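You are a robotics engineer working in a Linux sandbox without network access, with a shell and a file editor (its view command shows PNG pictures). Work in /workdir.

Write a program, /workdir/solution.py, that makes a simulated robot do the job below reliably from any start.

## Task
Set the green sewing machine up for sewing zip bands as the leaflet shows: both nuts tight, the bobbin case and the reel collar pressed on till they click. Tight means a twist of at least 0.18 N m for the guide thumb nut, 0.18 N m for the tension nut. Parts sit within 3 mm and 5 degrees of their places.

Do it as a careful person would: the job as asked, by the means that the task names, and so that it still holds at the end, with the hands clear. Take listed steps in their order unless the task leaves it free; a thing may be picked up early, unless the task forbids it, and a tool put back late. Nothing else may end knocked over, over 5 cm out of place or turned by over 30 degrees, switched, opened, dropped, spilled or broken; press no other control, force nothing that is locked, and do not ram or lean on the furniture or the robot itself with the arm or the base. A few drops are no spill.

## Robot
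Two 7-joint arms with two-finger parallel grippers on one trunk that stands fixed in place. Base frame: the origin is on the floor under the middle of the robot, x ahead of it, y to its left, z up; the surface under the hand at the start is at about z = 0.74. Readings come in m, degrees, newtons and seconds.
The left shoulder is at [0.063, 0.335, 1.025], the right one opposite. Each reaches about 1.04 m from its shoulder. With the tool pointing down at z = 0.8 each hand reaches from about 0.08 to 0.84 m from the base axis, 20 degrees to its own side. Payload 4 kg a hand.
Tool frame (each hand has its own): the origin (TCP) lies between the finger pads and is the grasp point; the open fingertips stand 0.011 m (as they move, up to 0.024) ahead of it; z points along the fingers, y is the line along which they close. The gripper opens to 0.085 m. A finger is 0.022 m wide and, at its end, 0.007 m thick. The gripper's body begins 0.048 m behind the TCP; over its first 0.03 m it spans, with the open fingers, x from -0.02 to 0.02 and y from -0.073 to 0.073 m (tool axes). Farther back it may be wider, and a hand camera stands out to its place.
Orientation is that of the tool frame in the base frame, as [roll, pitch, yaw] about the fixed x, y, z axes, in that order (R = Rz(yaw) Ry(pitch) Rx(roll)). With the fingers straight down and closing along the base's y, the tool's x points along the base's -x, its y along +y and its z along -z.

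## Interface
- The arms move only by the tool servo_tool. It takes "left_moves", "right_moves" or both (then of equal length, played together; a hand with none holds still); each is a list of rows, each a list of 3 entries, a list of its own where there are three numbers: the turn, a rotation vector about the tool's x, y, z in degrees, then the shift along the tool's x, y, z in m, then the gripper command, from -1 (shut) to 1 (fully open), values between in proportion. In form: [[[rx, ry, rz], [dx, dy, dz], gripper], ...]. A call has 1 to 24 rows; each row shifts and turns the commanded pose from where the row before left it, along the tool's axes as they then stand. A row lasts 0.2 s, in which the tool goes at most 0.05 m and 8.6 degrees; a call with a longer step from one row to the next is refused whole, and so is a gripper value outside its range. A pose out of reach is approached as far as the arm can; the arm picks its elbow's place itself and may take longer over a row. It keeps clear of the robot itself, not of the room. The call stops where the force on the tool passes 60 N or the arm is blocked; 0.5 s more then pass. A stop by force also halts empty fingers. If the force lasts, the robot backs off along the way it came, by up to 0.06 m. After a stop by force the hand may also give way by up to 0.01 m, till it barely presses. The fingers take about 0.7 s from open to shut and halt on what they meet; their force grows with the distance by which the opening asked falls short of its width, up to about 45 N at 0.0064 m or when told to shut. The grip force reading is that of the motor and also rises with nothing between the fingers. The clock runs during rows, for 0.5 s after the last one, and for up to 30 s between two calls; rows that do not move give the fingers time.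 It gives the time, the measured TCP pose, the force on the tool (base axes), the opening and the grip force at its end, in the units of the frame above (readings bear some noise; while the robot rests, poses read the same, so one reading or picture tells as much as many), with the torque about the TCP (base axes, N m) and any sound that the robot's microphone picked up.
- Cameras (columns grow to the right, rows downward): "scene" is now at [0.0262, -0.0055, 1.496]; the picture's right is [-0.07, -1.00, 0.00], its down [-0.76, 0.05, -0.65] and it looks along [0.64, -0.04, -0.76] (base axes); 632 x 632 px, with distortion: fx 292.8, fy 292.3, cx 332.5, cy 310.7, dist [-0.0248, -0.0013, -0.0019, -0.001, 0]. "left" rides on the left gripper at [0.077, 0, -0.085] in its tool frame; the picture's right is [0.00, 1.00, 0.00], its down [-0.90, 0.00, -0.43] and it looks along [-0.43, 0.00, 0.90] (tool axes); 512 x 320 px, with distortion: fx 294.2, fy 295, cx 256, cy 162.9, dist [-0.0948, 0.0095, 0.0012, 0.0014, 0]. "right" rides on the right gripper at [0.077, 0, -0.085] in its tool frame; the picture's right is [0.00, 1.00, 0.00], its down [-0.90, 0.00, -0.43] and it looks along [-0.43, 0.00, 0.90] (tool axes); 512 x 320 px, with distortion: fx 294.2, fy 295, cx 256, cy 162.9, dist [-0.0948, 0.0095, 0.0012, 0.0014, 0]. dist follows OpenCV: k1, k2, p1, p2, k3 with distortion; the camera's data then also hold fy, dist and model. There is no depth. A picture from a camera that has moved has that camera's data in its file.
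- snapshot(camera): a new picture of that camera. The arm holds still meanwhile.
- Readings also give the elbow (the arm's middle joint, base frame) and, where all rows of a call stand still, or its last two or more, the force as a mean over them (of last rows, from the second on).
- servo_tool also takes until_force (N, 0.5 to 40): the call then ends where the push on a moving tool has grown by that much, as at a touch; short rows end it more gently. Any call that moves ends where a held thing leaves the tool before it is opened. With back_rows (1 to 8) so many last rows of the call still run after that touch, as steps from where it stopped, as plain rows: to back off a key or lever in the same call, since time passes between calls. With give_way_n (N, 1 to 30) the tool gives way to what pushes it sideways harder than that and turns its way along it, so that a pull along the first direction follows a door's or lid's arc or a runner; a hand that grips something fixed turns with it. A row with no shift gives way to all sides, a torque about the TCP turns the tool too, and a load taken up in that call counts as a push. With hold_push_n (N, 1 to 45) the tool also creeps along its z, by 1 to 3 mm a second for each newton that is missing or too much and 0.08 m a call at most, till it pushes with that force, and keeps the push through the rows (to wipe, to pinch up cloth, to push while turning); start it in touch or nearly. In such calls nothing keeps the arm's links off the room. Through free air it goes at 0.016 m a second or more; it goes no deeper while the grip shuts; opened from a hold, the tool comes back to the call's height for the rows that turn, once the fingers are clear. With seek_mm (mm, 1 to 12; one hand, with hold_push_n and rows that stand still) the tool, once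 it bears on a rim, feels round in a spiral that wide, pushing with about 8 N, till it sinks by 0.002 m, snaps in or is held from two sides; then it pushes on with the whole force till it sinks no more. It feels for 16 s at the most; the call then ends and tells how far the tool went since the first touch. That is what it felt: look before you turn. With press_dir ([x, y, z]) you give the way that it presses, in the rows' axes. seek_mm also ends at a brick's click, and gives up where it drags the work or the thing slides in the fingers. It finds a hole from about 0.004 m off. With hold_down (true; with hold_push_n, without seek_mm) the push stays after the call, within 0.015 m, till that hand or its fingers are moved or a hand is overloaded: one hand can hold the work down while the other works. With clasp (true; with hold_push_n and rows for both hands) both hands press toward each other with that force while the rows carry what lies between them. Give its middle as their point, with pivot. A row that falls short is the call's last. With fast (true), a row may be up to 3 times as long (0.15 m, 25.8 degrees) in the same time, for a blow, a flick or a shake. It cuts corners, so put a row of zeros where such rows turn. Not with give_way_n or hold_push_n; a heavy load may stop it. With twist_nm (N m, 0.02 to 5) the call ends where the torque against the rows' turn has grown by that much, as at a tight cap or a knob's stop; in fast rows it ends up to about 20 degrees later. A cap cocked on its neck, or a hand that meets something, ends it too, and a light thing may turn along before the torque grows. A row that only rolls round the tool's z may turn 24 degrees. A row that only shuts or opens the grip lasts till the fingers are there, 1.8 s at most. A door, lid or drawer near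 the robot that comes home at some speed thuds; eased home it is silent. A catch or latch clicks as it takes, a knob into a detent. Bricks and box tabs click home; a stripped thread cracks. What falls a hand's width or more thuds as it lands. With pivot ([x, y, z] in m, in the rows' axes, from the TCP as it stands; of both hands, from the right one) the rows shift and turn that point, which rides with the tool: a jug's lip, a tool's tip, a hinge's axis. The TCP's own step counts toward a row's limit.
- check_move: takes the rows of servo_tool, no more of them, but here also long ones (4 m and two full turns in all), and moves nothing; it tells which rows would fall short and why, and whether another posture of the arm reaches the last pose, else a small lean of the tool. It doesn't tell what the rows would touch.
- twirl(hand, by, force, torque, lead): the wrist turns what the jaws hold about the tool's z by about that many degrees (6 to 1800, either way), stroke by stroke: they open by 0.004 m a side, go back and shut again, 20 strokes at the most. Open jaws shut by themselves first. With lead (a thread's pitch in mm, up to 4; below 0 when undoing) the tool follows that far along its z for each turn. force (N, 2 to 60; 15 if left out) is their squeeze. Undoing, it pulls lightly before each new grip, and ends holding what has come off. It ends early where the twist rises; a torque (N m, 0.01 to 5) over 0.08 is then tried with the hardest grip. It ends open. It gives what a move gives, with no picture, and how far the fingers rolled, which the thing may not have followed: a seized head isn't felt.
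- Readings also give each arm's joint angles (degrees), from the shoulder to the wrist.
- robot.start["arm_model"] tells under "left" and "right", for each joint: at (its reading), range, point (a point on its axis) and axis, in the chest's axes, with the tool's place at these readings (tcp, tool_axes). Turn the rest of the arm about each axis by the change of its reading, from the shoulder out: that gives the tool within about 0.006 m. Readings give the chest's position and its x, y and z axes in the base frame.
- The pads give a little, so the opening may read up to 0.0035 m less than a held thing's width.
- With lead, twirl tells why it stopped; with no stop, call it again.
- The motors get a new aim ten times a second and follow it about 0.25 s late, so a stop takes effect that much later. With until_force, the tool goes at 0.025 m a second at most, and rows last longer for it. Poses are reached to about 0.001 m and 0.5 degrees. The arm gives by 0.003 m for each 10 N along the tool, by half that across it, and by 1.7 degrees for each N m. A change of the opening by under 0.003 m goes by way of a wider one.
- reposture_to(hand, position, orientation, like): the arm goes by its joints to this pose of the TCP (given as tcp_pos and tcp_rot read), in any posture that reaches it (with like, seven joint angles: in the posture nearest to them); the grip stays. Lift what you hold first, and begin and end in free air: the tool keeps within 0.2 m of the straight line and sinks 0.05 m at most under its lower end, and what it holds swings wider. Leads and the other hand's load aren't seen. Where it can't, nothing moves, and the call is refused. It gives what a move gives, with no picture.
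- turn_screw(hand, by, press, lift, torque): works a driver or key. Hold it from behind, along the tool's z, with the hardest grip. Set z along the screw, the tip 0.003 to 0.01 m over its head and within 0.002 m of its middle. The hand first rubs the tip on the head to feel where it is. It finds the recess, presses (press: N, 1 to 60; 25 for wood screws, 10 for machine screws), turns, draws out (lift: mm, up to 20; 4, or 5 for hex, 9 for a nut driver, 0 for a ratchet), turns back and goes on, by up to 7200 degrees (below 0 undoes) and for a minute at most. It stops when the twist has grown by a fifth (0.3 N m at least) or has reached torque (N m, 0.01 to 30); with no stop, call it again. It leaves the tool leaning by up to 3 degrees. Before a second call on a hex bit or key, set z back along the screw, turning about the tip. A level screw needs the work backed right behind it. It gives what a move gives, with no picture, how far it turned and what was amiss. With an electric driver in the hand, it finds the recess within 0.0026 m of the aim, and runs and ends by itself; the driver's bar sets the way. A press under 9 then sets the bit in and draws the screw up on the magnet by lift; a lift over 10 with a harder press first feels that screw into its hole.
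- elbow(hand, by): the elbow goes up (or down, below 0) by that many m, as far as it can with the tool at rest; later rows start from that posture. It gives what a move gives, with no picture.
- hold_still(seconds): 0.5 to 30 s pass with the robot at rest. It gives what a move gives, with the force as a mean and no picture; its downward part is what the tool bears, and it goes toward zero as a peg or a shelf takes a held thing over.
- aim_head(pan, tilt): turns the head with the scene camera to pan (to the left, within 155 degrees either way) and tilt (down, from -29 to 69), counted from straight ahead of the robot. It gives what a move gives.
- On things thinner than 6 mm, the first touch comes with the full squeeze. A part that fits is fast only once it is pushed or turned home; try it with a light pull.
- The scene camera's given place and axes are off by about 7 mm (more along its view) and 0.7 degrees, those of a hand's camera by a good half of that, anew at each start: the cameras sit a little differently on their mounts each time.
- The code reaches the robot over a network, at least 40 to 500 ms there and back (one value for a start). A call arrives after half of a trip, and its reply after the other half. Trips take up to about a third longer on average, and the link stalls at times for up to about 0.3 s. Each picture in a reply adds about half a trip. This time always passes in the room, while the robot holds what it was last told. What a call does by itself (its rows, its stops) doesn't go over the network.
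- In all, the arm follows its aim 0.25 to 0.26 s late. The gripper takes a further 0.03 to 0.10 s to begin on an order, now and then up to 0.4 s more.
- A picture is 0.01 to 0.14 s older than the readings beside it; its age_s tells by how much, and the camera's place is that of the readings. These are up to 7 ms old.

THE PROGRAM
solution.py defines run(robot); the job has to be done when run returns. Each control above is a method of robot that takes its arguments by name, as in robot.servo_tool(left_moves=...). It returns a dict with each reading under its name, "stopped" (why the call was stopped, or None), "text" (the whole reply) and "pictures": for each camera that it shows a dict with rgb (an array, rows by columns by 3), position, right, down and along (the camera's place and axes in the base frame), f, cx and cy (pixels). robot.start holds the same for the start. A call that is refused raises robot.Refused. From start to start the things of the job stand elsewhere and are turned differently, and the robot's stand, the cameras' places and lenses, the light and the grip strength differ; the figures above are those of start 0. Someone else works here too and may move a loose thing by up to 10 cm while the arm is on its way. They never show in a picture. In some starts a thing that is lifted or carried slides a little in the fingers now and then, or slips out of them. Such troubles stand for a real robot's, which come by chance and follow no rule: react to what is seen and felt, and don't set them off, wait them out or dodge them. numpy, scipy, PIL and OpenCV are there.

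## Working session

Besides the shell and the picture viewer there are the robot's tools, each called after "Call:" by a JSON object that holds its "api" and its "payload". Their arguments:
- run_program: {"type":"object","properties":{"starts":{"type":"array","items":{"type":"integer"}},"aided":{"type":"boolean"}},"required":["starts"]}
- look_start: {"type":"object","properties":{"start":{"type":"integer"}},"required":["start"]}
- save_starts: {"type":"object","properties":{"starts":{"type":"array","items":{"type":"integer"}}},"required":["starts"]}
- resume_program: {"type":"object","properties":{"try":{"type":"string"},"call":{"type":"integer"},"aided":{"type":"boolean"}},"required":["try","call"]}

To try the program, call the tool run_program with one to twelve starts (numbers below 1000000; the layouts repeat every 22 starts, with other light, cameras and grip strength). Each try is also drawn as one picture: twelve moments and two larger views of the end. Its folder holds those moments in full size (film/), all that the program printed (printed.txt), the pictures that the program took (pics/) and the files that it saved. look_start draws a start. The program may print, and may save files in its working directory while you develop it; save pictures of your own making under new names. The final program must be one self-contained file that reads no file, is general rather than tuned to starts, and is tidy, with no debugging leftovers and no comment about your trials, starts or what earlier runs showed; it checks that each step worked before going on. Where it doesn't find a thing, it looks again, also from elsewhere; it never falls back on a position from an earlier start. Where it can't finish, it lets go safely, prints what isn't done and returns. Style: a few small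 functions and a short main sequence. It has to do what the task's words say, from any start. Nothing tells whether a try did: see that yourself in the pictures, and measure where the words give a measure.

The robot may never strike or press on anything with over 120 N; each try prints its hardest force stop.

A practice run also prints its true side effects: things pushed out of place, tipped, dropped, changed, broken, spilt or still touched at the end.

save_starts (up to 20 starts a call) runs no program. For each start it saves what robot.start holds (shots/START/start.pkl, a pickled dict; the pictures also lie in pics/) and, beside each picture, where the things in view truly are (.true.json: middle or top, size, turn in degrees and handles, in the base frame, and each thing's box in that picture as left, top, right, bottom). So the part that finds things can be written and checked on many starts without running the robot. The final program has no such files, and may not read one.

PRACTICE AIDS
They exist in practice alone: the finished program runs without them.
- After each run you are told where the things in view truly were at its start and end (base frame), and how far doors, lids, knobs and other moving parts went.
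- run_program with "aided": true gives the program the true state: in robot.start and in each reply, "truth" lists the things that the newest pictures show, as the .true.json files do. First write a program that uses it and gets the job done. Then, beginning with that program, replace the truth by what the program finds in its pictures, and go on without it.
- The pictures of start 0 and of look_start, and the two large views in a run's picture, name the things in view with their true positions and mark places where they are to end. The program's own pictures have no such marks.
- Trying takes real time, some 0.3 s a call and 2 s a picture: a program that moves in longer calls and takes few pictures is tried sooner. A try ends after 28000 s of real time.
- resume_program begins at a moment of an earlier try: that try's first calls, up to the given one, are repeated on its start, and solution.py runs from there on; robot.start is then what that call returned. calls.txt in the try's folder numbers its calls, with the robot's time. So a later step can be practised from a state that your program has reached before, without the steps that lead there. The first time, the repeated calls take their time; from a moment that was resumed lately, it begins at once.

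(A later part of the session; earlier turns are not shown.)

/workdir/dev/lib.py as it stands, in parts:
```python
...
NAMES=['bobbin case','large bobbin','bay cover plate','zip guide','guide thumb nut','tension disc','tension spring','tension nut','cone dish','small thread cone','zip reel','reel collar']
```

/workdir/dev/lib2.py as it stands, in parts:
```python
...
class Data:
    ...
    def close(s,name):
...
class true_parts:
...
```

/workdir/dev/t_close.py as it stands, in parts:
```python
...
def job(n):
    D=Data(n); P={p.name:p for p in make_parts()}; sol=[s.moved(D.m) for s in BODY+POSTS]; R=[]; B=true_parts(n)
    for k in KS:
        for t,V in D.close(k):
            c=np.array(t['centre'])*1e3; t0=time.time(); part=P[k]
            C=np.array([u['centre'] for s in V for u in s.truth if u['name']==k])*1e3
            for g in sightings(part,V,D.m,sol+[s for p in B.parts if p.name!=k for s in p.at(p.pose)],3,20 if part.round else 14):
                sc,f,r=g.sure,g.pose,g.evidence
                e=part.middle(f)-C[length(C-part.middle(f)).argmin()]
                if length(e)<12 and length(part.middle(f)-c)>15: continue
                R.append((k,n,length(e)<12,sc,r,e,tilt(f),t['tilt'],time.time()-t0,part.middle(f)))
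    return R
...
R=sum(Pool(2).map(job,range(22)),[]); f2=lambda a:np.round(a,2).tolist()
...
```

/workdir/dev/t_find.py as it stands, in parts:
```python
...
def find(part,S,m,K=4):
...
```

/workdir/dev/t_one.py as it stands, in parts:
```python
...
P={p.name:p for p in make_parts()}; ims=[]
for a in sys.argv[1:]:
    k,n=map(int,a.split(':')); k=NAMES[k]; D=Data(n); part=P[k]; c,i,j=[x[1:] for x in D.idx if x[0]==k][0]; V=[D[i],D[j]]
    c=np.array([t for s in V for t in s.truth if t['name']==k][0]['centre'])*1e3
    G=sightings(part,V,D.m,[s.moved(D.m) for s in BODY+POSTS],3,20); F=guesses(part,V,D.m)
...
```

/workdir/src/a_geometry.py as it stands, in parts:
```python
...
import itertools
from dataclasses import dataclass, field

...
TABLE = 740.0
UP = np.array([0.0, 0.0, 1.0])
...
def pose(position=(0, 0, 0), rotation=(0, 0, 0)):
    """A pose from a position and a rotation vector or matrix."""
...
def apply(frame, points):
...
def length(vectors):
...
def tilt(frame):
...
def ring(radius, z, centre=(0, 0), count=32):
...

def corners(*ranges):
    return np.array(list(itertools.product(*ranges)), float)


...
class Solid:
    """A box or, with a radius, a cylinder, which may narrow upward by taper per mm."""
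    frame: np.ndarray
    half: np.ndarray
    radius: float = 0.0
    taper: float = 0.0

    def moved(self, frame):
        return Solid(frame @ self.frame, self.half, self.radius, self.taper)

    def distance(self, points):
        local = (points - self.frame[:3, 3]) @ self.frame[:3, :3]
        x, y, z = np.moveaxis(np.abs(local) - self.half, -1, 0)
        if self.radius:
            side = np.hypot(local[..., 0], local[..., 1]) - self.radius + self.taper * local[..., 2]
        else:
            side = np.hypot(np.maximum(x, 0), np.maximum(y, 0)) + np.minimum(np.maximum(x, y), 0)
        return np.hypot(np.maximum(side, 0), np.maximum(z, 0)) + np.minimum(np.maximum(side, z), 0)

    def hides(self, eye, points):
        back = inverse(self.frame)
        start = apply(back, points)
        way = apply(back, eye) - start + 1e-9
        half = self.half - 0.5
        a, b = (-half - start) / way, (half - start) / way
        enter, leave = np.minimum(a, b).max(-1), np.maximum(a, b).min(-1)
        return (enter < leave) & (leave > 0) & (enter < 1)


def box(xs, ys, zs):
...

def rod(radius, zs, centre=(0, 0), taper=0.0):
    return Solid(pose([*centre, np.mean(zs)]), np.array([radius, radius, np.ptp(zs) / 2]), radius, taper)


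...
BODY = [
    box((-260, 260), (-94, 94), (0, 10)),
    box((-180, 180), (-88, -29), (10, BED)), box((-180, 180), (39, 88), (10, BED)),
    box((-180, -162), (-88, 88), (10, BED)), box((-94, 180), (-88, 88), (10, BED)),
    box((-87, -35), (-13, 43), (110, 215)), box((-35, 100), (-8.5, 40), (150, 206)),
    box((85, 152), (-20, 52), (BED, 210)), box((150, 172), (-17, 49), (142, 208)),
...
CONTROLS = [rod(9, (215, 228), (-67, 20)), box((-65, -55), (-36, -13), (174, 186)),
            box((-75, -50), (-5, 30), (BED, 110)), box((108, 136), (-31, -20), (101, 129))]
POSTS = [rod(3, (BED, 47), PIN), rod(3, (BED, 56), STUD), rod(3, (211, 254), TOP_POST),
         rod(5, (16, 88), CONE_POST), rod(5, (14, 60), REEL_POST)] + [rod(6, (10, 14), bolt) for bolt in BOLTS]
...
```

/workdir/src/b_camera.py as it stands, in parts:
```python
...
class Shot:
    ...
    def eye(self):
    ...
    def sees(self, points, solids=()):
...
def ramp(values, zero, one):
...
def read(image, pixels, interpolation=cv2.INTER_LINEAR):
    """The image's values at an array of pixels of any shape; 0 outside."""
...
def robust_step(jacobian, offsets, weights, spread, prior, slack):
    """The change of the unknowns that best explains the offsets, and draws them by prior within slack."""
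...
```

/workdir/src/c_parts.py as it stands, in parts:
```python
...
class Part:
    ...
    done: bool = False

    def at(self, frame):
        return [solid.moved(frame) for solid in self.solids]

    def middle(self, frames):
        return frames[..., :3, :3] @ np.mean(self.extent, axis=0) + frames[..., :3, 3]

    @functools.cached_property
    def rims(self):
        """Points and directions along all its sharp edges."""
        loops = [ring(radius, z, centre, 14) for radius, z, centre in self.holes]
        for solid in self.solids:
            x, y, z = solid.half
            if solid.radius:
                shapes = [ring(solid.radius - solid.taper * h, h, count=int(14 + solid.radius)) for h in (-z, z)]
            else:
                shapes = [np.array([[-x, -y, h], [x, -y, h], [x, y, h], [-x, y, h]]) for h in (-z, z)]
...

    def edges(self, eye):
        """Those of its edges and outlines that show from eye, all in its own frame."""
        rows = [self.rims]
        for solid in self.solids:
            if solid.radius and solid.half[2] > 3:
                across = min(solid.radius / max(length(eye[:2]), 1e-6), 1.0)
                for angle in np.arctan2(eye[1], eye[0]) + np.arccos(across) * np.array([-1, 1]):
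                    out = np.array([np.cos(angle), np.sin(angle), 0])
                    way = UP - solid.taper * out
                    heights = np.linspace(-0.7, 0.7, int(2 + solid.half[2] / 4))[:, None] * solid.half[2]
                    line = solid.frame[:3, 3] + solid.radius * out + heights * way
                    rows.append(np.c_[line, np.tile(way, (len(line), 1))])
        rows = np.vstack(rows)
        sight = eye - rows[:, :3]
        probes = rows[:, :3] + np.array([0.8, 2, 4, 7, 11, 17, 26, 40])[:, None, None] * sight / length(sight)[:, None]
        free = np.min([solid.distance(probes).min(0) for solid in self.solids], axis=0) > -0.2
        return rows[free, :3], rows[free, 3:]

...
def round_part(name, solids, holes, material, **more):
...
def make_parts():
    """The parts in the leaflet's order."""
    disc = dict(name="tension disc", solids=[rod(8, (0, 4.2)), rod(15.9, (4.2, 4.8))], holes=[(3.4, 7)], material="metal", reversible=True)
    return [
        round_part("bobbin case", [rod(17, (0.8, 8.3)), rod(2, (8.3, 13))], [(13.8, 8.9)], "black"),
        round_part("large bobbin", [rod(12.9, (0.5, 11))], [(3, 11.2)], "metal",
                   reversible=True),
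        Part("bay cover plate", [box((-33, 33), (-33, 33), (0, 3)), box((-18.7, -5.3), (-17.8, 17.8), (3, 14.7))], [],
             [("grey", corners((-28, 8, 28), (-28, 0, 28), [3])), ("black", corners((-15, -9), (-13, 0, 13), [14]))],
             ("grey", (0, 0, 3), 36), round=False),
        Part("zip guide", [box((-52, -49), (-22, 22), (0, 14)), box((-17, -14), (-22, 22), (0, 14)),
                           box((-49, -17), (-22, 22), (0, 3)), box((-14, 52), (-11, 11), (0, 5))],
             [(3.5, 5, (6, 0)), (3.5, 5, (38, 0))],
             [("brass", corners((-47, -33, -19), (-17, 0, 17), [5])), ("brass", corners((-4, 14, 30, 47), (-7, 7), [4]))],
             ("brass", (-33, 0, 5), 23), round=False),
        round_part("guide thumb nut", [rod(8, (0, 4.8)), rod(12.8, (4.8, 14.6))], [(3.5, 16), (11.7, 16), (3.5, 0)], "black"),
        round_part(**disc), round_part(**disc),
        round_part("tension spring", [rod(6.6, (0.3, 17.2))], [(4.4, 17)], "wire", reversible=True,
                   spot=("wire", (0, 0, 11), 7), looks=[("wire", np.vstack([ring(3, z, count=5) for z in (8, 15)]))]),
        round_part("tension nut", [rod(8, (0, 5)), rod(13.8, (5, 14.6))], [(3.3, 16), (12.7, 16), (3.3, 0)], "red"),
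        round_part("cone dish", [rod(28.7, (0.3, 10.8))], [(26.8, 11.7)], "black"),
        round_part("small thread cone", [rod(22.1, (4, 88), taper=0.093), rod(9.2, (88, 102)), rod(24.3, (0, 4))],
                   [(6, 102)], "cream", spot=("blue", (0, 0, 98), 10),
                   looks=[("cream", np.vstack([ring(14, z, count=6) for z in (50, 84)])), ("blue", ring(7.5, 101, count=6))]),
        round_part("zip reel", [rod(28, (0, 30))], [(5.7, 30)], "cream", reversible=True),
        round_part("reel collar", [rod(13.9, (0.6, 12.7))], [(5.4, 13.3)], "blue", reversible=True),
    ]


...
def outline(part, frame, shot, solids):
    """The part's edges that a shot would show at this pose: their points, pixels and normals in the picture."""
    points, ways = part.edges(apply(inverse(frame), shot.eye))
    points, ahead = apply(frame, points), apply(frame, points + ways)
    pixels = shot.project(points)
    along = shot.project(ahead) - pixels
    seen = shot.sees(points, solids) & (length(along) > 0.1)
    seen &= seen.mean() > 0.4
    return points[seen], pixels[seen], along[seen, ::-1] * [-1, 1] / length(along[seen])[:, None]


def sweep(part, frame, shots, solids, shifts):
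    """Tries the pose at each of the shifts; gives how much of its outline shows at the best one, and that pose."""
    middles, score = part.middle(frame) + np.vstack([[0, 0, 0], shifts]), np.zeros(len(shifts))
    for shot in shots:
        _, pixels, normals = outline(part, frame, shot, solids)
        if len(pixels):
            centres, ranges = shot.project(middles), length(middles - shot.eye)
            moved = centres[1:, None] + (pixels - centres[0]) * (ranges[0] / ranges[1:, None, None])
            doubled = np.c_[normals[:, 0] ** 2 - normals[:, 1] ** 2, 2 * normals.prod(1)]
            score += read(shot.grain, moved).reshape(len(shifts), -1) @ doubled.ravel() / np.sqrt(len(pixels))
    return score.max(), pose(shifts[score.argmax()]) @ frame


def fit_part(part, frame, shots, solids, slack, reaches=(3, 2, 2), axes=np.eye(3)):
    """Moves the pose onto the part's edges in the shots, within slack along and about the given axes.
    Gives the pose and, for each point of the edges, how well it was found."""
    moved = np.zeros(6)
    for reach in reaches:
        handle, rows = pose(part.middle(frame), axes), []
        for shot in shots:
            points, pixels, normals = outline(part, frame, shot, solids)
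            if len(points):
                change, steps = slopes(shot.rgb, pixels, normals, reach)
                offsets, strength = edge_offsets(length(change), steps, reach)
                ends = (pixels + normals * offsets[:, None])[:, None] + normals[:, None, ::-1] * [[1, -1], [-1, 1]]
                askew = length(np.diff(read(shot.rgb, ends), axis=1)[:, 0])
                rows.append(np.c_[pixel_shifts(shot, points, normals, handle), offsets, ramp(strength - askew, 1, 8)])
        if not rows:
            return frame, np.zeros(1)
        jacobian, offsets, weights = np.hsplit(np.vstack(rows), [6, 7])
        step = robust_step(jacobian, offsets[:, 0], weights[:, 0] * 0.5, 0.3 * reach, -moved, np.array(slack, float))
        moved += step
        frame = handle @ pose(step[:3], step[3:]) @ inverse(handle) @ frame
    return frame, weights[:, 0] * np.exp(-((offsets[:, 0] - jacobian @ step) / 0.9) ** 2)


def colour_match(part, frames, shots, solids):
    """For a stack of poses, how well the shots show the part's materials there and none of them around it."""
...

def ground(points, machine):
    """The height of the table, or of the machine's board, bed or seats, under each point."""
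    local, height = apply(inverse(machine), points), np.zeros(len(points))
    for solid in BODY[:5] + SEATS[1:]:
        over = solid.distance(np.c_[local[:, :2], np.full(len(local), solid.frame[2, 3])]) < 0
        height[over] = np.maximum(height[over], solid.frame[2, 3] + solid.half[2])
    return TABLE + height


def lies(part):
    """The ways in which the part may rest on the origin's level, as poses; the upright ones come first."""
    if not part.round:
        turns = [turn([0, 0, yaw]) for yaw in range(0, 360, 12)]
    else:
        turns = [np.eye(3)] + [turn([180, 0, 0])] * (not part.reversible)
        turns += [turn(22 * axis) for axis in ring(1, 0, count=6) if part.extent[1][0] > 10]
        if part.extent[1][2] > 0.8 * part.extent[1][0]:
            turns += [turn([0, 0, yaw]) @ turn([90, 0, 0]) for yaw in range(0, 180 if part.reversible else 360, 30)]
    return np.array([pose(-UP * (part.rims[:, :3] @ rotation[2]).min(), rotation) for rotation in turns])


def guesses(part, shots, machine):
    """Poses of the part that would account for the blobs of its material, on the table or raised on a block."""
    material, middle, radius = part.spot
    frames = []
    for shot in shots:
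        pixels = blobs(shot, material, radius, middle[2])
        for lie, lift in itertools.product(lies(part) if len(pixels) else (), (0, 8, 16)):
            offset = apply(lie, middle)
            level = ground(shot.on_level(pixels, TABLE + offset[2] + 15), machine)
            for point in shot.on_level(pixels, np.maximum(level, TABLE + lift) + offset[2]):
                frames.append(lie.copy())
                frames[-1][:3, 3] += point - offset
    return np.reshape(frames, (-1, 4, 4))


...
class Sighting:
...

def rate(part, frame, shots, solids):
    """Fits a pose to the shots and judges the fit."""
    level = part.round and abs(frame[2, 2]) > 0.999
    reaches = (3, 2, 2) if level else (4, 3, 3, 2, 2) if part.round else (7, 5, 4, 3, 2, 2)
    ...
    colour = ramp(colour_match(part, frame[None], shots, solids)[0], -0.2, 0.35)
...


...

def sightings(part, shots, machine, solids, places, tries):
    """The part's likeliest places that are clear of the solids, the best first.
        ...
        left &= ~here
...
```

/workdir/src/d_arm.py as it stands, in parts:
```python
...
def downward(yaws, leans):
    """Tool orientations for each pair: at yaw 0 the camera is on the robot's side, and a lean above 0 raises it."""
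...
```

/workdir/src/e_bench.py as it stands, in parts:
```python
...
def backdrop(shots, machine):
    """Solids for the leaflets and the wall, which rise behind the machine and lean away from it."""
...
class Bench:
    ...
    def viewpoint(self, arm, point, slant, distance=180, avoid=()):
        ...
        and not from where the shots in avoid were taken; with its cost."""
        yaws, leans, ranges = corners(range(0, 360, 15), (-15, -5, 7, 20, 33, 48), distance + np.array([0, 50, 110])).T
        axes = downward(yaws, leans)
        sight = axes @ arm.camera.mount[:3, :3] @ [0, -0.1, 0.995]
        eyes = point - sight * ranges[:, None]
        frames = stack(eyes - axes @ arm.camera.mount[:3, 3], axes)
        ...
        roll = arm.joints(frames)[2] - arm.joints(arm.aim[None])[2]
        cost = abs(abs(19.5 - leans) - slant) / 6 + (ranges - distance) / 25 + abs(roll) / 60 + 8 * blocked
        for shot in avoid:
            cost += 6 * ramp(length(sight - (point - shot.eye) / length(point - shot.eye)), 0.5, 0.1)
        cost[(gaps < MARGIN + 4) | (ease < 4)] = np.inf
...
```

```bash
cd /workdir && python - <<'E'
s=open('src/a_geometry.py').read()
s=s.replace('"""A box or, with a radius, a cylinder, which may narrow upward by taper per mm."""','"""A box or, with a radius, a cylinder, which may narrow upward by taper per mm or have a bore."""')
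s=s.replace("    taper: float = 0.0\n","    taper: float = 0.0\n    bore: float = -np.inf\n")
s=s.replace("return Solid(frame @ self.frame, self.half, self.radius, self.taper)","return replace(self, frame=frame @ self.frame)").replace("import dataclass, field","import dataclass, replace")
s=s.replace("            side = np.hypot(local[..., 0], local[..., 1]) - self.radius + self.taper * local[..., 2]","            out = np.hypot(local[..., 0], local[..., 1])\n            side = np.maximum(out - self.radius + self.taper * local[..., 2], self.bore - out)")
s=s.replace("def rod(radius, zs, centre=(0, 0), taper=0.0):","def rod(radius, zs, centre=(0, 0), **more):").replace("radius, taper)","radius, **more)")
open('src/a_geometry.py','w').write(s)
s=open('src/c_parts.py').read()
s=s.replace('[rod(17, (0.8, 8.3)), rod(2, (8.3, 13))], [(13.8, 8.9)]','[rod(17, (0.8, 8.3), bore=13.8), rod(13.8, (0.8, 2.5)), rod(2.3, (2.5, 11.5))],\n                   [(13.8, 8.9), (1, 12.7)]')
s=s.replace('[rod(28.7, (0.3, 10.8))], [(26.8, 11.7)]','[rod(28.7, (0.3, 10.8), bore=26.8), rod(26.8, (0.3, 4))], [(26.8, 11.7), (5.6, 4)]')
s=s.replace('box((-33, 33), (-33, 33), (0, 3)), box((-18.7, -5.3), (-17.8, 17.8), (3, 14.7))','box((-32.8, 32.8), (-32.8, 32.8), (1, 2.8)), box((-18.7, -5.3), (-17.6, 17.6), (2.8, 14.3))')
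s=s.replace('''box((-52, -49), (-22, 22), (0, 14)), box((-17, -14), (-22, 22), (0, 14)),
                           box((-49, -17), (-22, 22), (0, 3)), box((-14, 52), (-11, 11), (0, 5))],
             [(3.5, 5, (6, 0)), (3.5, 5, (38, 0))]''','''box((-51.6, -48.8), (-21.8, 21.8), (0, 13.7)), box((-17, -14.4), (-21.8, 21.8), (0, 13.7)),
                           box((-48.8, -17), (-21.8, 21.8), (0, 2.5)), box((-14.4, 52.2), (-11, 11), (0, 5))],
             [(3.7, 5, (6.1, 0)), (3.7, 5, (38.1, 0))]''')
s=s.replace('''    @functools.cached_property
    def rims(self):''','''    def lowest(self, frame):
        return min(apply(frame, self.rims[:, :3])[:, 2].min(), frame[2, 3])

    @functools.cached_property
    def rims(self):''')
s=s.replace("pose(-UP * (part.rims[:, :3] @ rotation[2]).min(), rotation) for","pose(-UP * part.lowest(pose(rotation=rotation)), rotation) for")
a=s.index('def rate('); b=s.index('def sightings(')
s=s[:a]+'''def rate(part, frame, shots, solids, level):
    """Fits a pose to the shots, keeping it level or not, and judges the fit."""
    reaches = (7, 5, 4, 3, 2, 2) if not part.round else (3, 2, 2) if level else (4, 3, 3, 2, 2, 2)
    frame, support = fit_part(part, frame, shots, solids, [5, 5, 4, *[1e-3 if level else 15] * 2, 15], reaches)
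    colour = ramp(colour_match(part, frame[None], shots, solids)[0], -0.2, 0.35)
    support *= colour * ramp(TABLE - part.lowest(frame), 8, 2.5) * (1 if level else 0.9) * min(len(shots) / 2, 1)
    return Sighting(frame, support.mean(), np.sum(support - 0.2) / len(shots))


def best_lie(part, frames, shots, machine):
    """The best sighting to be had from some guessed poses at one place."""
    middle, blinds = part.middle(frames[0]), [solid.moved(machine) for solid in BODY]
    views = sorted((shot for shot in shots if shot.sees(middle[None], blinds)[0]), key=lambda s: length(s.eye - middle))[:4]
    steps, level, askew = np.arange(-10.5, 11, 1.5), [], []
    for frame in frames if views else ():
        floor = ground(part.middle(frame)[None], machine)[0]
        lifts = np.maximum(floor, TABLE + np.array(LIFTS)) - part.lowest(frame)
        if abs(frame[2, 2]) > 0.999:
            level += [sweep(part, frame, views, blinds, corners(steps, steps, [lift])) for lift in set(lifts)]
        else:
            askew.append(sweep(part, frame, views, blinds, corners(steps, steps, lifts[0] + np.arange(-10, 13, 2))))
    level, askew = ([frame for _, frame in sorted(swept, key=lambda found: -found[0])[:4]] for swept in (level, askew))
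    rated = [rate(part, frame, views, blinds, True) for frame in level]
    rated += [rate(part, frame, views, blinds, False) for frame in askew + level[:0 if part.round else 3]]
    return max(rated, key=lambda sighting: sighting.evidence, default=Sighting(frames[0], 0, 0))


'''+s[b:]
s=s.replace("else (), (0, 8, 16)):","else (), LIFTS):").replace("def ground(points","LIFTS = (0, 8, 16)      # the table, a parts block, a pedestal on it\n\n\ndef ground(points")
open('src/c_parts.py','w').write(s)
E
cat > dev/t0.py <<'E'
from lib2 import *
def mk(v): return round_part('',[rod(v[0],(v[1],v[2]),bore=13.8),rod(13.8,(.8,v[3])),rod(v[4],(v[3],v[5]))],[(v[6],v[7]),(v[8],v[9])],'black')
v=np.array([17,.8,8.3,2.5,2.3,11.5,13.8,8.9,1,12.7])
C=[(t,V) for n in range(22) for t,V in Data(n).close(NAMES[0]) if t['tilt']<1]
F=[fit_part(mk(v),pose([*np.multiply(t['centre'][:2],1e3),t['foot_top_z'][0]*1e3]),V,[],[1,1,.01,.01,.01,1])[0] for t,V in C]
def sc(v):
    p=mk(v); return np.mean([np.mean(fit_part(p,f,V,[],[.3,.3,.01,.01,.01,.3],(2,))[1]) for f,(t,V) in zip(F,C)])
b=sc(v); print(b)
for st in(.4,.4,.2):
    for i in range(len(v)):
        for d in(st,-st):
            w=v.copy(); w[i]+=d; x=sc(w)
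            if x>b: b,v=x,w; break
print(b,v)
E
python dev/t0.py; OMP_NUM_THREADS=1 python dev/t_close.py 0 2 3 4 6 7 8 11
```

```text
0.5168422206146236
0.5753135545055136 [17.   1.8  8.7  3.5  2.7 11.3 13.8  9.5  1.  12.9]
bobbin case missing [] err mean [-0.2  0.1 -0. ] sd [0.5 0.5 2.1] max [1.5 1.  3.2] t 1.9 tilt sd 0.6
   true  [(21, 0.4, 26.74), (16, 0.49, 38.4), (9, 0.5, 40.52)] false [(16, 0.18, [682.0, 380.0, 760.0]), (14, 0.17, [709.0, 426.0, 746.0])]
   tilt [(3, 180, 0), (6, 180, 0), (8, 180, 0), (14, 180, 0), (15, 180, 0), (18, 180, 0), (19, 180, 0), (20, 180, 0), (21, 16, 27)]
bay cover plate missing [] err mean [-0.3  0.1  1.1] sd [0.3 0.3 0.4] max [0.9 0.8 2.4] t 2.4 tilt sd 0.0
   true  [(6, 0.68, 51.11), (21, 0.68, 53.94), (17, 0.7, 54.01)] false [(5, 0.29, [836.0, 183.0, 749.0]), (15, 0.22, [527.0, 499.0, 752.0])]
zip guide missing [] err mean [-0.4  0.3  0. ] sd [2.2 3.3 1.1] max [ 9.5 11.8  4.4] t 2.6 tilt sd 0.0
   true  [(3, 0.11, -12.32), (21, 0.13, -10.08), (9, 0.13, -9.25)] false [(4, 0.22, [403.0, -312.0, 747.0]), (7, 0.12, [472.0, -286.0, 760.0])]
guide thumb nut missing [] err mean [-0.  -0.5  0.9] sd [0.5 0.6 1.6] max [1.  2.  7.3] t 2.6 tilt sd 0.0
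   true  [(1, 0.56, 25.72), (3, 0.56, 23.38), (2, 0.57, 27.23)] false [(2, 0.33, [655.0, 86.0, 781.0]), (2, 0.22, [731.0, 139.0, 766.0])]
   tilt [(1, 8, 0), (2, 12, 0), (16, 5, 0)]
tension spring missing [18, 21] err mean [-0.4  0.2  0. ] sd [0.5 0.4 1.3] max [1.6 1.  4.5] t 1.3 tilt sd 0.0
   true  [(10, 0.37, 7.55), (8, 0.38, 7.97), (20, 0.4, 8.87)] false [(12, 0.35, [593.0, 267.0, 764.0]), (5, 0.32, [601.0, 102.0, 776.0])]
tension nut missing [] err mean [-0.2  0.2  0.9] sd [0.5 0.3 0.7] max [1.3 0.8 2.8] t 1.5 tilt sd 0.0
   true  [(19, 0.42, 23.03), (21, 0.57, 24.46), (11, 0.61, 32.81)] false [(13, 0.13, [558.0, 675.0, 762.0]), (13, 0.0, [557.0, 688.0, 764.0])]
cone dish missing [] err mean [-0.2 -0.2  1.2] sd [0.3 0.3 0.3] max [0.7 0.9 1.8] t 1.4 tilt sd 0.0
   true  [(1, 0.52, 36.51), (19, 0.57, 42.01), (9, 0.57, 45.78)] false [(10, 0.09, [617.0, -376.0, 759.0]), (7, 0.08, [803.0, -462.0, 747.0])]
reel collar missing [19] err mean [-0.3  0.1  1.3] sd [0.5 0.4 0.7] max [1.2 0.8 3. ] t 1.0 tilt sd 0.0
   true  [(16, 0.6, 23.58), (20, 0.66, 28.57), (10, 0.67, 24.07)] false [(5, 0.03, [836.0, 429.0, 749.0]), (4, 0.0, [946.0, 254.0, 763.0])]
```

```bash
cd /workdir && python - <<'E'
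s=open('src/c_parts.py').read()
s=s.replace('[rod(17, (0.8, 8.3), bore=13.8), rod(13.8, (0.8, 2.5)), rod(2.3, (2.5, 11.5))],\n                   [(13.8, 8.9), (1, 12.7)]','[rod(17, (1.2, 8.6), bore=13.8), rod(13.8, (1.2, 3.2)), rod(2.6, (3.2, 11.3))],\n                   [(13.8, 9.3), (1, 12.9)]')
a=s.index('    @functools.cached_property\n    def rims'); b=s.index('    def edges(')
s=s[:a]+'''    @functools.cached_property
    def rims(self):
        """Points and directions along all its sharp edges."""
        rows = np.vstack([solid.edges() for solid in self.solids])
        across = np.cross(rows[:, 3:], [0.3, 0.5, 0.8])
        across /= length(across)[:, None]
        probes = [rows[:, :3] + a * across + b * np.cross(rows[:, 3:], across) for a, b, _ in ring(0.25, 0, count=16)]
        buried = np.mean(np.min([solid.distance(np.array(probes)) for solid in self.solids], axis=0) < 0, axis=0)
        sharp = (abs(buried - 0.5) > 0.13) & (buried < 0.9)
        return np.vstack([rows[sharp]] + [circle(radius, z, centre) for radius, z, centre in self.holes])

'''+s[b:]
s=s.replace("(1 if level else 0.9) * min(len(shots) / 2, 1)\n","min(len(shots) / 2, 1)\n    support *= (1 if level else 0.92) * (1 if frame[2, 2] > -0.5 else 0.9)\n")
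open('src/c_parts.py','w').write(s)
s=open('src/a_geometry.py').read()
s=s.replace('''def corners(''','''def circle(radius, z, centre=(0, 0)):
    """Rows of points and directions along a level circle."""
    out = ring(1, 0, count=int(10 + 1.2 * radius))
    return np.c_[radius * out + [*centre, z], np.cross(UP, out)]


def corners(''')
s=s.replace('''    def hides(self''','''    def edges(self):
        """Rows of points and directions along its edges."""
        if self.radius:
            rows = [circle(self.radius - self.taper * z, z) for z in (-self.half[2], self.half[2])]
        else:
            rows = []
            for axis, half in zip(np.eye(3), self.half):
                count = round(half / 3)
                spans = [np.linspace(-half, half, 2 * count + 1)[1::2] if along else (-other, other)
                         for along, other in zip(axis, self.half)]
                rows += [np.r_[point, axis] for point in corners(*spans)]
        rows = np.vstack(rows)
        return np.c_[apply(self.frame, rows[:, :3]), rows[:, 3:] @ self.frame[:3, :3].T]

    def hides(self''')
open('src/a_geometry.py','w').write(s)
s=open('dev/t_close.py').read()
s=s.replace("                R.append(","                if length(e)<12 and got: continue\n                got|=length(e)<12\n                R.append(").replace("part=P[k]\n","part=P[k]; got=False\n")
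open('dev/t_close.py','w').write(s)
E
OMP_NUM_THREADS=1 python dev/t_close.py; python dev/t_one.py 4:1 4:2 0:21 7:19
```

```text
bobbin case missing [] err mean [-0.2  0.1  1.3] sd [0.5 0.5 0.7] max [1.4 0.9 2.8] t 2.1 tilt sd 0.0
   true  [(21, 0.42, 28.18), (16, 0.52, 40.83), (9, 0.58, 46.21)] false [(16, 0.19, [681.0, 379.0, 753.0]), (12, 0.19, [710.0, 427.0, 763.0])]
   tilt [(21, 16, 27)]
large bobbin missing [] err mean [-0.3  0.2  1.1] sd [0.5 0.4 0.7] max [1.3 0.8 3.1] t 2.0 tilt sd 0.0
   true  [(6, 0.67, 23.78), (16, 0.67, 22.75), (11, 0.67, 22.84)] false [(17, 0.33, [788.0, 363.0, 751.0]), (17, 0.29, [784.0, 359.0, 765.0])]
bay cover plate missing [] err mean [-0.3  0.1  1.1] sd [0.3 0.3 0.4] max [0.9 0.8 2.4] t 2.9 tilt sd 0.0
   true  [(6, 0.7, 52.75), (21, 0.7, 55.58), (17, 0.72, 55.7)] false [(5, 0.29, [836.0, 183.0, 750.0]), (21, 0.24, [552.0, 250.0, 759.0])]
zip guide missing [] err mean [-0.1 -0.2 -0.3] sd [0.3 0.3 0.5] max [0.5 0.8 1. ] t 2.9 tilt sd 0.0
   true  [(1, 0.52, 46.21), (17, 0.54, 47.7), (5, 0.59, 52.47)] false [(4, 0.23, [403.0, -312.0, 747.0]), (8, 0.13, [715.0, -325.0, 743.0])]
guide thumb nut missing [] err mean [ 0.1 -0.4  0.8] sd [0.4 0.5 1.8] max [1.  1.5 8.1] t 2.9 tilt sd 0.0
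   true  [(1, 0.56, 28.64), (10, 0.56, 28.71), (3, 0.56, 28.78)] false [(2, 0.32, [655.0, 85.0, 782.0]), (2, 0.29, [731.0, 138.0, 764.0])]
   tilt [(1, 7, 0), (2, 11, 0), (3, 7, 0), (10, 6, 180), (16, 4, 0)]
tension disc missing [] err mean [ 0.1 -0.2  1.2] sd [0.4 0.4 0.4] max [1.1 1.  1.9] t 1.9 tilt sd 0.0
   true  [(14, 0.41, 20.89), (1, 0.44, 25.5), (3, 0.45, 26.37)] false [(18, 0.15, [606.0, -350.0, 750.0]), (19, 0.15, [613.0, -205.0, 755.0])]
tension spring missing [18, 21] err mean [-0.3  0.2  0.1] sd [0.5 0.4 1. ] max [1.4 1.  2.6] t 1.4 tilt sd 0.0
   true  [(10, 0.4, 8.26), (20, 0.45, 10.14), (16, 0.5, 12.17)] false [(12, 0.39, [593.0, 267.0, 764.0]), (5, 0.39, [601.0, 102.0, 777.0])]
tension nut missing [] err mean [-0.3  0.2  0.9] sd [0.5 0.3 0.6] max [1.4 0.8 2.5] t 1.7 tilt sd 0.0
   true  [(19, 0.46, 24.24), (21, 0.61, 30.88), (6, 0.64, 33.09)] false [(13, 0.14, [558.0, 675.0, 762.0]), (13, 0.0, [557.0, 688.0, 764.0])]
cone dish missing [] err mean [-0.1 -0.2  1.3] sd [0.3 0.3 0.3] max [0.7 0.8 1.9] t 1.7 tilt sd 0.0
   true  [(1, 0.55, 52.16), (10, 0.6, 59.12), (9, 0.6, 59.08)] false [(7, 0.09, [803.0, -462.0, 746.0]), (11, 0.03, [809.0, -238.0, 762.0])]
small thread cone missing [] err mean [-0.  -0.4  0.3] sd [0.4 0.3 0.4] max [0.9 1.1 1. ] t 3.9 tilt sd 0.0
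   true  [(1, 0.61, 51.08), (3, 0.64, 55.77), (10, 0.64, 55.82)] false [(6, 0.18, [580.0, -557.0, 766.0]), (0, 0.17, [670.0, -605.0, 799.0])]
zip reel missing [] err mean [-0.2 -0.1 -0.1] sd [0.3 0.4 0.4] max [0.8 1.1 1.2] t 2.4 tilt sd 0.0
   true  [(21, 0.8, 44.7), (3, 0.82, 45.99), (2, 0.83, 46.47)] false [(13, 0.45, [579.0, -4.0, 794.0]), (21, 0.35, [774.0, 107.0, 769.0])]
reel collar missing [19] err mean [-0.4  0.2  1.3] sd [0.5 0.4 0.6] max [1.2 0.9 2.7] t 1.1 tilt sd 0.0
   true  [(16, 0.65, 23.73), (10, 0.68, 25.03), (13, 0.69, 25.56)] false [(5, 0.04, [836.0, 429.0, 753.0]), (4, 0.0, [953.0, 254.0, 754.0])]
guide thumb nut 1 [(np.float64(0.56), 29, [1.0, -1.0, 0.0], 7)] nearest guess 2.1
guide thumb nut 2 [(np.float64(0.62), 34, [1.0, 0.0, 8.0], 11), (np.float64(0.32), 12, [-136.0, 86.0, 34.0], 73), (np.float64(0.29), 7, [-60.0, 139.0, 16.0], 86)] nearest guess 0.9
bobbin case 21 [(np.float64(0.42), 28, [1.0, 1.0, -0.0], 16), (np.float64(0.14), -8, [-16.0, 79.0, 0.0], 31), (np.float64(0.06), -9, [98.0, -128.0, 29.0], 180)] nearest guess 1.6
tension nut 19 [(np.float64(0.46), 24, [-1.0, -0.0, 1.0], 87)] nearest guess 2.1
```

View /workdir/v/a.png

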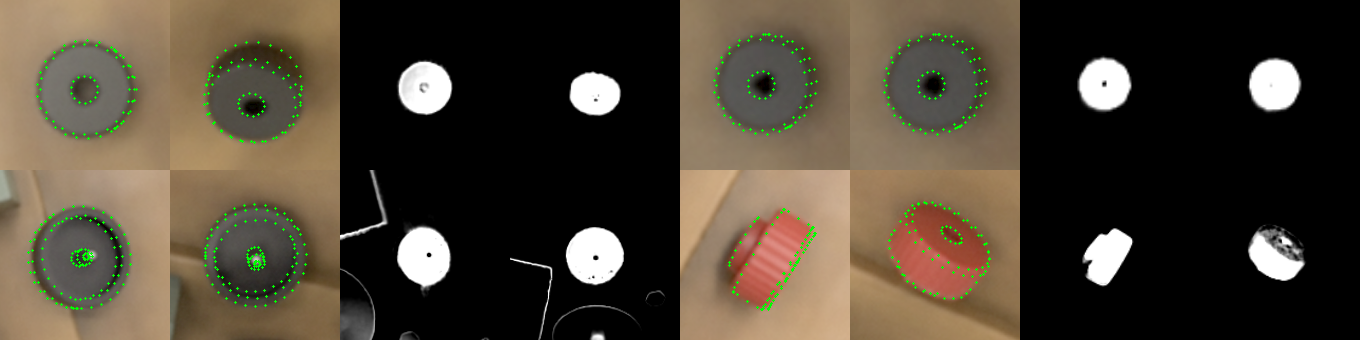

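```bash
cd /workdir && python - <<'E'
s=open('src/c_parts.py').read()
s=s.replace('''    """The part's edges that a shot would show at this pose: their points, pixels and normals in the picture."""''','''    """The part's edges that a shot would show at this pose: their points, their pixels and normals in the
    picture, and shares that keep edges that fall together from counting twice."""''')
s=s.replace('''    return points[seen], pixels[seen], along[seen, ::-1] * [-1, 1] / length(along[seen])[:, None]
''','''    pixels, along = pixels[seen], along[seen]
    normals, apart = along[:, ::-1] * [-1, 1] / length(along)[:, None], pixels[:, None] - pixels
    overlap = ((apart * normals).sum(-1) / 1.8) ** 2 + (length(apart) / (4 * length(along) + 1)) ** 2
    return points[seen], pixels, normals, 1 / np.exp(-overlap).sum(0)
''')
s=s.replace("_, pixels, normals = outline(","_, pixels, normals, shares = outline(").replace("2 * normals.prod(1)]\n","2 * normals.prod(1)] * shares[:, None]\n").replace("np.sqrt(len(pixels))","np.sqrt(shares.sum())")
s=s.replace("points, pixels, normals = outline(","points, pixels, normals, shares = outline(")
s=s.replace("offsets, ramp(strength - askew, 1, 8)])","offsets, ramp(strength - askew, 1, 8), shares])")
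s=s.replace('''            return frame, np.zeros(1)
        jacobian, offsets, weights = np.hsplit(np.vstack(rows), [6, 7])
        step = robust_step(jacobian, offsets[:, 0], weights[:, 0] * 0.5, 0.3 * reach, -moved, np.array(slack, float))''','''            return frame, 0.0, 0.0
        jacobian, (offsets, weights, shares) = np.vstack(rows)[:, :6], np.vstack(rows)[:, 6:].T
        step = robust_step(jacobian, offsets, weights * shares, 0.3 * reach, -moved, np.array(slack, float))''')
s=s.replace("return frame, weights[:, 0] * np.exp(-((offsets[:, 0] - jacobian @ step) / 0.9) ** 2)","return frame, np.average(weights * np.exp(-((offsets - jacobian @ step) / 0.9) ** 2), weights=shares), shares.sum()")
s=s.replace("Gives the pose and, for each point of the edges, how well it was found.","Gives the pose, the share of its edges that were found, and how much edge there was to find.")
s=s.replace("    frame, support = fit_part(part, frame, shots, solids, [5","    frame, support, amount = fit_part(part, frame, shots, solids, [5").replace("Sighting(frame, support.mean(), np.sum(support - 0.2) / len(shots))","Sighting(frame, support, (support - 0.3) * amount)")
s=s.replace("(1 if frame[2, 2] > -0.5 else 0.9)","(1 if frame[2, 2] > -0.5 else 0.96)")
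open('src/c_parts.py','w').write(s)
s=open('src/e_bench.py').read()
s=s.replace('''        yaws, leans, ranges = corners(range(0, 360, 15), (-15, -5, 7, 20, 33, 48), distance + np.array([0, 50, 110])).T
        axes = downward(yaws, leans)
        sight = axes @ arm.camera.mount[:3, :3] @ [0, -0.1, 0.995]
''','''        yaws, leans, ranges, aside = corners(range(0, 360, 20), (-15, -5, 7, 20, 33, 48),
                                             distance + np.array([0, 50, 110]), (-0.4, 0, 0.4)).T
        axes = downward(yaws, leans)
        sight = aside[:, None] * (axes @ arm.camera.mount[:3, 0]) + axes @ arm.camera.mount[:3, :3] @ [0, -0.1, 1]
        sight /= length(sight)[:, None]
''').replace('''        cost = abs(abs(19.5 - leans) - slant) / 6 + (ranges - distance) / 25 + abs(roll) / 60 + 8 * blocked
''','''        cost = abs(np.degrees(np.arccos(-sight[:, 2])) - slant) / 6 + (ranges - distance) / 25
        cost += abs(roll) / 60 + 3 * abs(aside) + 12 * blocked
''').replace("cost += 6 * ramp(","cost += 10 * ramp(")
open('src/e_bench.py','w').write(s)
E
OMP_NUM_THREADS=1 python dev/t_close.py | cut -c1-210
```

```text
bobbin case missing [] err mean [-0.2  0.1  1.2] sd [0.5 0.5 0.6] max [1.4 0.9 2.7] t 2.3 tilt sd 0.0
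   true  [(21, 0.48, 14.48), (16, 0.57, 22.09), (9, 0.57, 20.86)] false [(18, 0.22, [547.0, 106.0, 753.0]), (12, 0.2, [710.0, 427.0, 763.0])]
   tilt [(21, 18, 27)]
large bobbin missing [] err mean [-0.3  0.2  1.1] sd [0.5 0.4 0.7] max [1.3 0.8 3. ] t 2.0 tilt sd 0.0
   true  [(12, 0.66, 13.75), (16, 0.67, 14.13), (11, 0.68, 14.23)] false [(13, 0.25, [644.0, 277.0, 756.0]), (9, 0.22, [774.0, 435.0, 751.0])]
bay cover plate missing [] err mean [-0.3  0.1  1.1] sd [0.3 0.3 0.4] max [0.8 0.8 2.3] t 3.2 tilt sd 0.0
   true  [(6, 0.68, 36.92), (21, 0.69, 36.18), (17, 0.71, 40.52)] false [(5, 0.25, [836.0, 183.0, 750.0]), (21, 0.24, [552.0, 250.0, 758.0])]
zip guide missing [] err mean [-0.1 -0.2 -0.3] sd [0.3 0.3 0.5] max [0.5 0.8 1. ] t 3.5 tilt sd 0.0
   true  [(1, 0.52, 30.96), (17, 0.55, 36.51), (2, 0.57, 35.94)] false [(4, 0.18, [403.0, -312.0, 747.0]), (1, 0.11, [849.0, -445.0, 751.0])]
guide thumb nut missing [] err mean [ 0.  -0.4  0.9] sd [0.5 0.5 1.8] max [1.  1.2 8.9] t 2.9 tilt sd 0.0
   true  [(1, 0.57, 12.31), (3, 0.58, 12.8), (10, 0.59, 16.28)] false [(2, 0.24, [654.0, 81.0, 776.0]), (6, 0.2, [818.0, -7.0, 759.0])]
   tilt [(2, 12, 0)]
tension disc missing [] err mean [ 0.1 -0.2  1.2] sd [0.3 0.4 0.4] max [1.  1.  1.9] t 2.0 tilt sd 0.0
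   true  [(14, 0.37, 3.92), (1, 0.43, 7.14), (3, 0.43, 7.37)] false [(19, 0.14, [612.0, -205.0, 755.0]), (18, 0.14, [606.0, -350.0, 750.0])]
tension spring missing [18, 21] err mean [-0.3  0.2 -0.2] sd [0.5 0.4 1. ] max [1.2 1.  2.3] t 1.5 tilt sd 0.0
   true  [(10, 0.39, 2.6), (20, 0.44, 3.87), (2, 0.44, 3.89)] false [(12, 0.32, [601.0, 272.0, 760.0]), (5, 0.31, [599.0, 100.0, 777.0])]
tension nut missing [] err mean [-0.3  0.2  0.9] sd [0.5 0.3 0.7] max [1.4 0.8 2.6] t 1.7 tilt sd 0.0
   true  [(19, 0.46, 7.5), (21, 0.61, 14.79), (6, 0.63, 16.13)] false [(13, 0.12, [562.0, 675.0, 763.0]), (13, 0.0, [557.0, 688.0, 764.0])]
cone dish missing [] err mean [-0.1 -0.2  1.3] sd [0.3 0.3 0.3] max [0.7 0.8 1.9] t 2.0 tilt sd 0.0
   true  [(1, 0.58, 28.82), (10, 0.61, 32.44), (9, 0.62, 33.07)] false [(7, 0.08, [803.0, -462.0, 747.0]), (2, 0.06, [644.0, -192.0, 778.0])]
small thread cone missing [] err mean [-0.  -0.4  0.3] sd [0.4 0.3 0.4] max [0.8 1.  0.9] t 4.2 tilt sd 0.0
   true  [(1, 0.61, 26.59), (10, 0.62, 28.16), (3, 0.63, 29.01)] false [(6, 0.19, [581.0, -557.0, 767.0]), (12, 0.16, [543.0, -508.0, 766.0])]
zip reel missing [] err mean [-0.2 -0.1 -0.2] sd [0.3 0.4 0.4] max [0.9 1.1 1.2] t 2.4 tilt sd 0.0
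   true  [(21, 0.8, 33.73), (3, 0.82, 35.26), (15, 0.83, 35.73)] false [(15, 0.3, [504.0, 226.0, 765.0]), (13, 0.3, [561.0, -5.0, 813.0])]
reel collar missing [19] err mean [-0.4  0.2  1.3] sd [0.5 0.4 0.6] max [1.2 0.8 2.8] t 1.0 tilt sd 0.0
   true  [(16, 0.67, 16.3), (13, 0.69, 17.24), (10, 0.69, 17.06)] false [(5, 0.02, [830.0, 416.0, 751.0]), (4, 0.0, [953.0, 254.0, 754.0])]
```

```bash
cd /workdir && cat > dev/t0.py <<'E'
from lib2 import *
P={p.name:p for p in make_parts()}
for k in(5,6):
  R=[]
  for n in range(0,22,2):
    D=Data(n)
    for t,V in list(D.close(NAMES[k]))[:1]:
        f,sup,am=fit_part(P[NAMES[k]],pose([*np.multiply(t['centre'][:2],1e3),t['foot_top_z'][0]*1e3]),V,[],[2,2,1,.01,.01,1])
        R.append([sup,colour_match(P[NAMES[k]],f[None],V,[])[0]]+[fit_part(P[NAMES[k]],f,[s],[],[.1]*6,(2,))[1] for s in V])
  print((np.array(R).T*100).round())
E
python dev/t0.py
cat > dev/t_survey.py <<'E'
from lib2 import *
from multiprocessing import Pool
cv2.setNumThreads(1)
def job(n):
    D=Data(n); S=D.survey; B=true_parts(n); sol=[s.moved(D.m) for s in BODY+POSTS+CONTROLS]+backdrop(S,D.m); R=[]
    for part in B.parts:
        if part.name not in KS or part is B.parts[6]: continue
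        t0=time.time(); C=np.array([p.c for p in B.parts if p.name==part.name])
        for i,g in enumerate(sightings(part,S,D.m,sol,10 if part.size<20 else 5,3 if part.round else 8)):
            mid=part.middle(g.pose); e=mid-C[length(C-mid).argmin()]; o=min(B.parts,key=lambda p:length(p.c-mid)-p.size/2)
            R.append((part.name,n,length(e)<15,g.sure,o.name[-5:] if length(o.c-mid)<o.size/2+5 else mid.round().tolist(),e,tilt(g.pose),part.t['tilt'],time.time()-t0))
    return R
KS=[NAMES[int(a)] for a in sys.argv[1:]] or NAMES
R=sum(Pool(2).map(job,range(22)),[]); f2=lambda a:np.round(a,2).tolist()
for k in KS:
    T=[r for r in R if r[0]==k and r[2]]; T=[r for r in T if r[3]==max(u[3] for u in T if u[1]==r[1]) or k=='tension disc']; F=sorted([r for r in R if r[0]==k and not r[2]],key=lambda r:-r[3]); E=np.array([r[5] for r in T])
    print(k,len(T),'missing',sorted(set(range(22))-{r[1] for r in T}),'max',abs(E).max(0),'t %.1f'%np.mean([r[8] for r in T]),[(r[1],round(r[6]),r[7]) for r in T if abs(r[6]-r[7])>30])
    print('   true ',[(r[1],f2(r[3])) for r in sorted(T,key=lambda r:r[3])[:3]],'on part',[(r[1],f2(r[3]),r[4]) for r in F if type(r[4])==str][:2],'else',[(r[1],f2(r[3]),r[4]) for r in F if type(r[4])!=str][:2])
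E
OMP_NUM_THREADS=1 python dev/t_survey.py
```

```text
[[56. 56. 51. 55. 50. 43. 49. 35. 53. 61. 45.]
 [87. 87. 87. 87. 87. 87. 87. 87. 87. 87. 87.]
 [58. 56. 53. 58. 53. 50. 45. 46. 52. 65. 48.]
 [55. 55. 51. 54. 49. 39. 54. 30. 55. 59. 45.]]
[[58. 42. 62. 54. 50. 48. 60. 58. 47. 56.]
 [70. 71. 70. 76. 69. 76. 75. 66. 67. 76.]
 [53. 47. 45. 49. 42. 50. 44. 43. 44. 54.]
 [61. 37. 74. 58. 56. 46. 70. 69. 52. 57.]]
Still running in the background as job /tmp/bash_jobs.1000/a971d05ee032 (pid 4752).
```

```bash
cd /workdir
sleep 200; cat /tmp/bash_jobs.1000/a971d05ee032/stdout | tail -n +5
```

```text
[[58. 42. 62. 54. 50. 48. 60. 58. 47. 56.]
 [70. 71. 70. 76. 69. 76. 75. 66. 67. 76.]
 [53. 47. 45. 49. 42. 50. 44. 43. 44. 54.]
 [61. 37. 74. 58. 56. 46. 70. 69. 52. 57.]]
bobbin case 22 missing [] max [1.2 0.8 2.7] t 5.4 [(1, 180, 18)]
   true  [(21, 0.49), (9, 0.52), (1, 0.52)] on part [(13, 0.4, 'b nut'), (18, 0.4, 'b nut')] else [(14, 0.12, [607.0, 157.0, 783.0]), (11, 0.1, [234.0, -337.0, 746.0])]
large bobbin 22 missing [] max [0.6 0.7 1.4] t 4.3 []
   true  [(3, 0.63), (9, 0.63), (21, 0.65)] on part [(7, 0.61, ' disc'), (0, 0.59, ' disc')] else [(14, 0.32, [580.0, 153.0, 782.0]), (1, 0.21, [630.0, 30.0, 778.0])]
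bay cover plate 22 missing [] max [0.6 0.7 2.2] t 10.4 []
   true  [(6, 0.68), (16, 0.72), (21, 0.73)] on part [(17, 0.39, 'b nut'), (0, 0.35, ' dish')] else [(5, 0.38, [607.0, -210.0, 757.0]), (21, 0.24, [592.0, 148.0, 781.0])]
zip guide 22 missing [] max [1.3 0.9 1.7] t 7.9 []
   true  [(3, 0.33), (18, 0.37), (1, 0.53)] on part [(8, 0.12, 'guide'), (20, 0.11, 'guide')] else [(18, 0.3, [570.0, 469.0, 766.0]), (8, 0.26, [565.0, 531.0, 763.0])]
guide thumb nut 22 missing [] max [0.6 0.8 1.8] t 5.3 []
   true  [(10, 0.57), (1, 0.67), (3, 0.69)] on part [(0, 0.42, ' case'), (11, 0.41, ' case')] else [(13, 0.15, [724.0, -437.0, 755.0]), (7, 0.15, [674.0, -445.0, 762.0])]
tension disc 44 missing [] max [0.9 2.6 6.7] t 4.9 []
   true  [(10, 0.24), (10, 0.44), (17, 0.49)] on part [(13, 0.35, 'obbin'), (0, 0.34, 'obbin')] else [(18, 0.25, [582.0, -50.0, 777.0]), (7, 0.19, [581.0, -2.0, 776.0])]
tension spring 19 missing [16, 17, 21] max [0.8 0.4 1. ] t 5.2 []
   true  [(3, 0.31), (14, 0.4), (9, 0.43)] on part [(10, 0.44, 'plate'), (18, 0.41, 'plate')] else [(20, 0.34, [565.0, 172.0, 770.0]), (5, 0.33, [565.0, 173.0, 770.0])]
tension nut 22 missing [] max [3.9 1.8 2.3] t 2.9 [(19, 0, 90)]
   true  [(19, 0.22), (1, 0.43), (11, 0.48)] on part [(13, 0.22, 'n nut')] else [(1, 0.23, [989.0, 45.0, 761.0]), (21, 0.18, [506.0, 453.0, 764.0])]
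cone dish 22 missing [] max [1.  0.8 2. ] t 5.2 []
   true  [(10, 0.52), (16, 0.53), (2, 0.54)] on part [(21, 0.25, ' cone'), (13, 0.23, 'plate')] else [(5, 0.12, [553.0, 237.0, 764.0]), (11, 0.11, [240.0, -130.0, 758.0])]
small thread cone 19 missing [6, 9, 12] max [0.6 0.7 1.3] t 5.7 []
   true  [(0, 0.35), (1, 0.6), (2, 0.63)] on part [] else [(7, 0.24, [829.0, 328.0, 808.0]), (18, 0.24, [782.0, 77.0, 800.0])]
zip reel 22 missing [] max [1.  0.5 0.6] t 4.7 []
   true  [(19, 0.79), (8, 0.82), (21, 0.82)] on part [(12, 0.31, ' cone'), (20, 0.3, ' cone')] else [(5, 0.26, [823.0, 542.0, 777.0]), (11, 0.24, [767.0, 318.0, 778.0])]
reel collar 22 missing [] max [0.6 0.6 1.4] t 3.0 []
   true  [(20, 0.72), (3, 0.76), (8, 0.78)] on part [(18, 0.21, 'ollar'), (6, 0.19, ' cone')] else [(20, 0.24, [811.0, -698.0, 756.0]), (4, 0.23, [944.0, -375.0, 749.0])]
```

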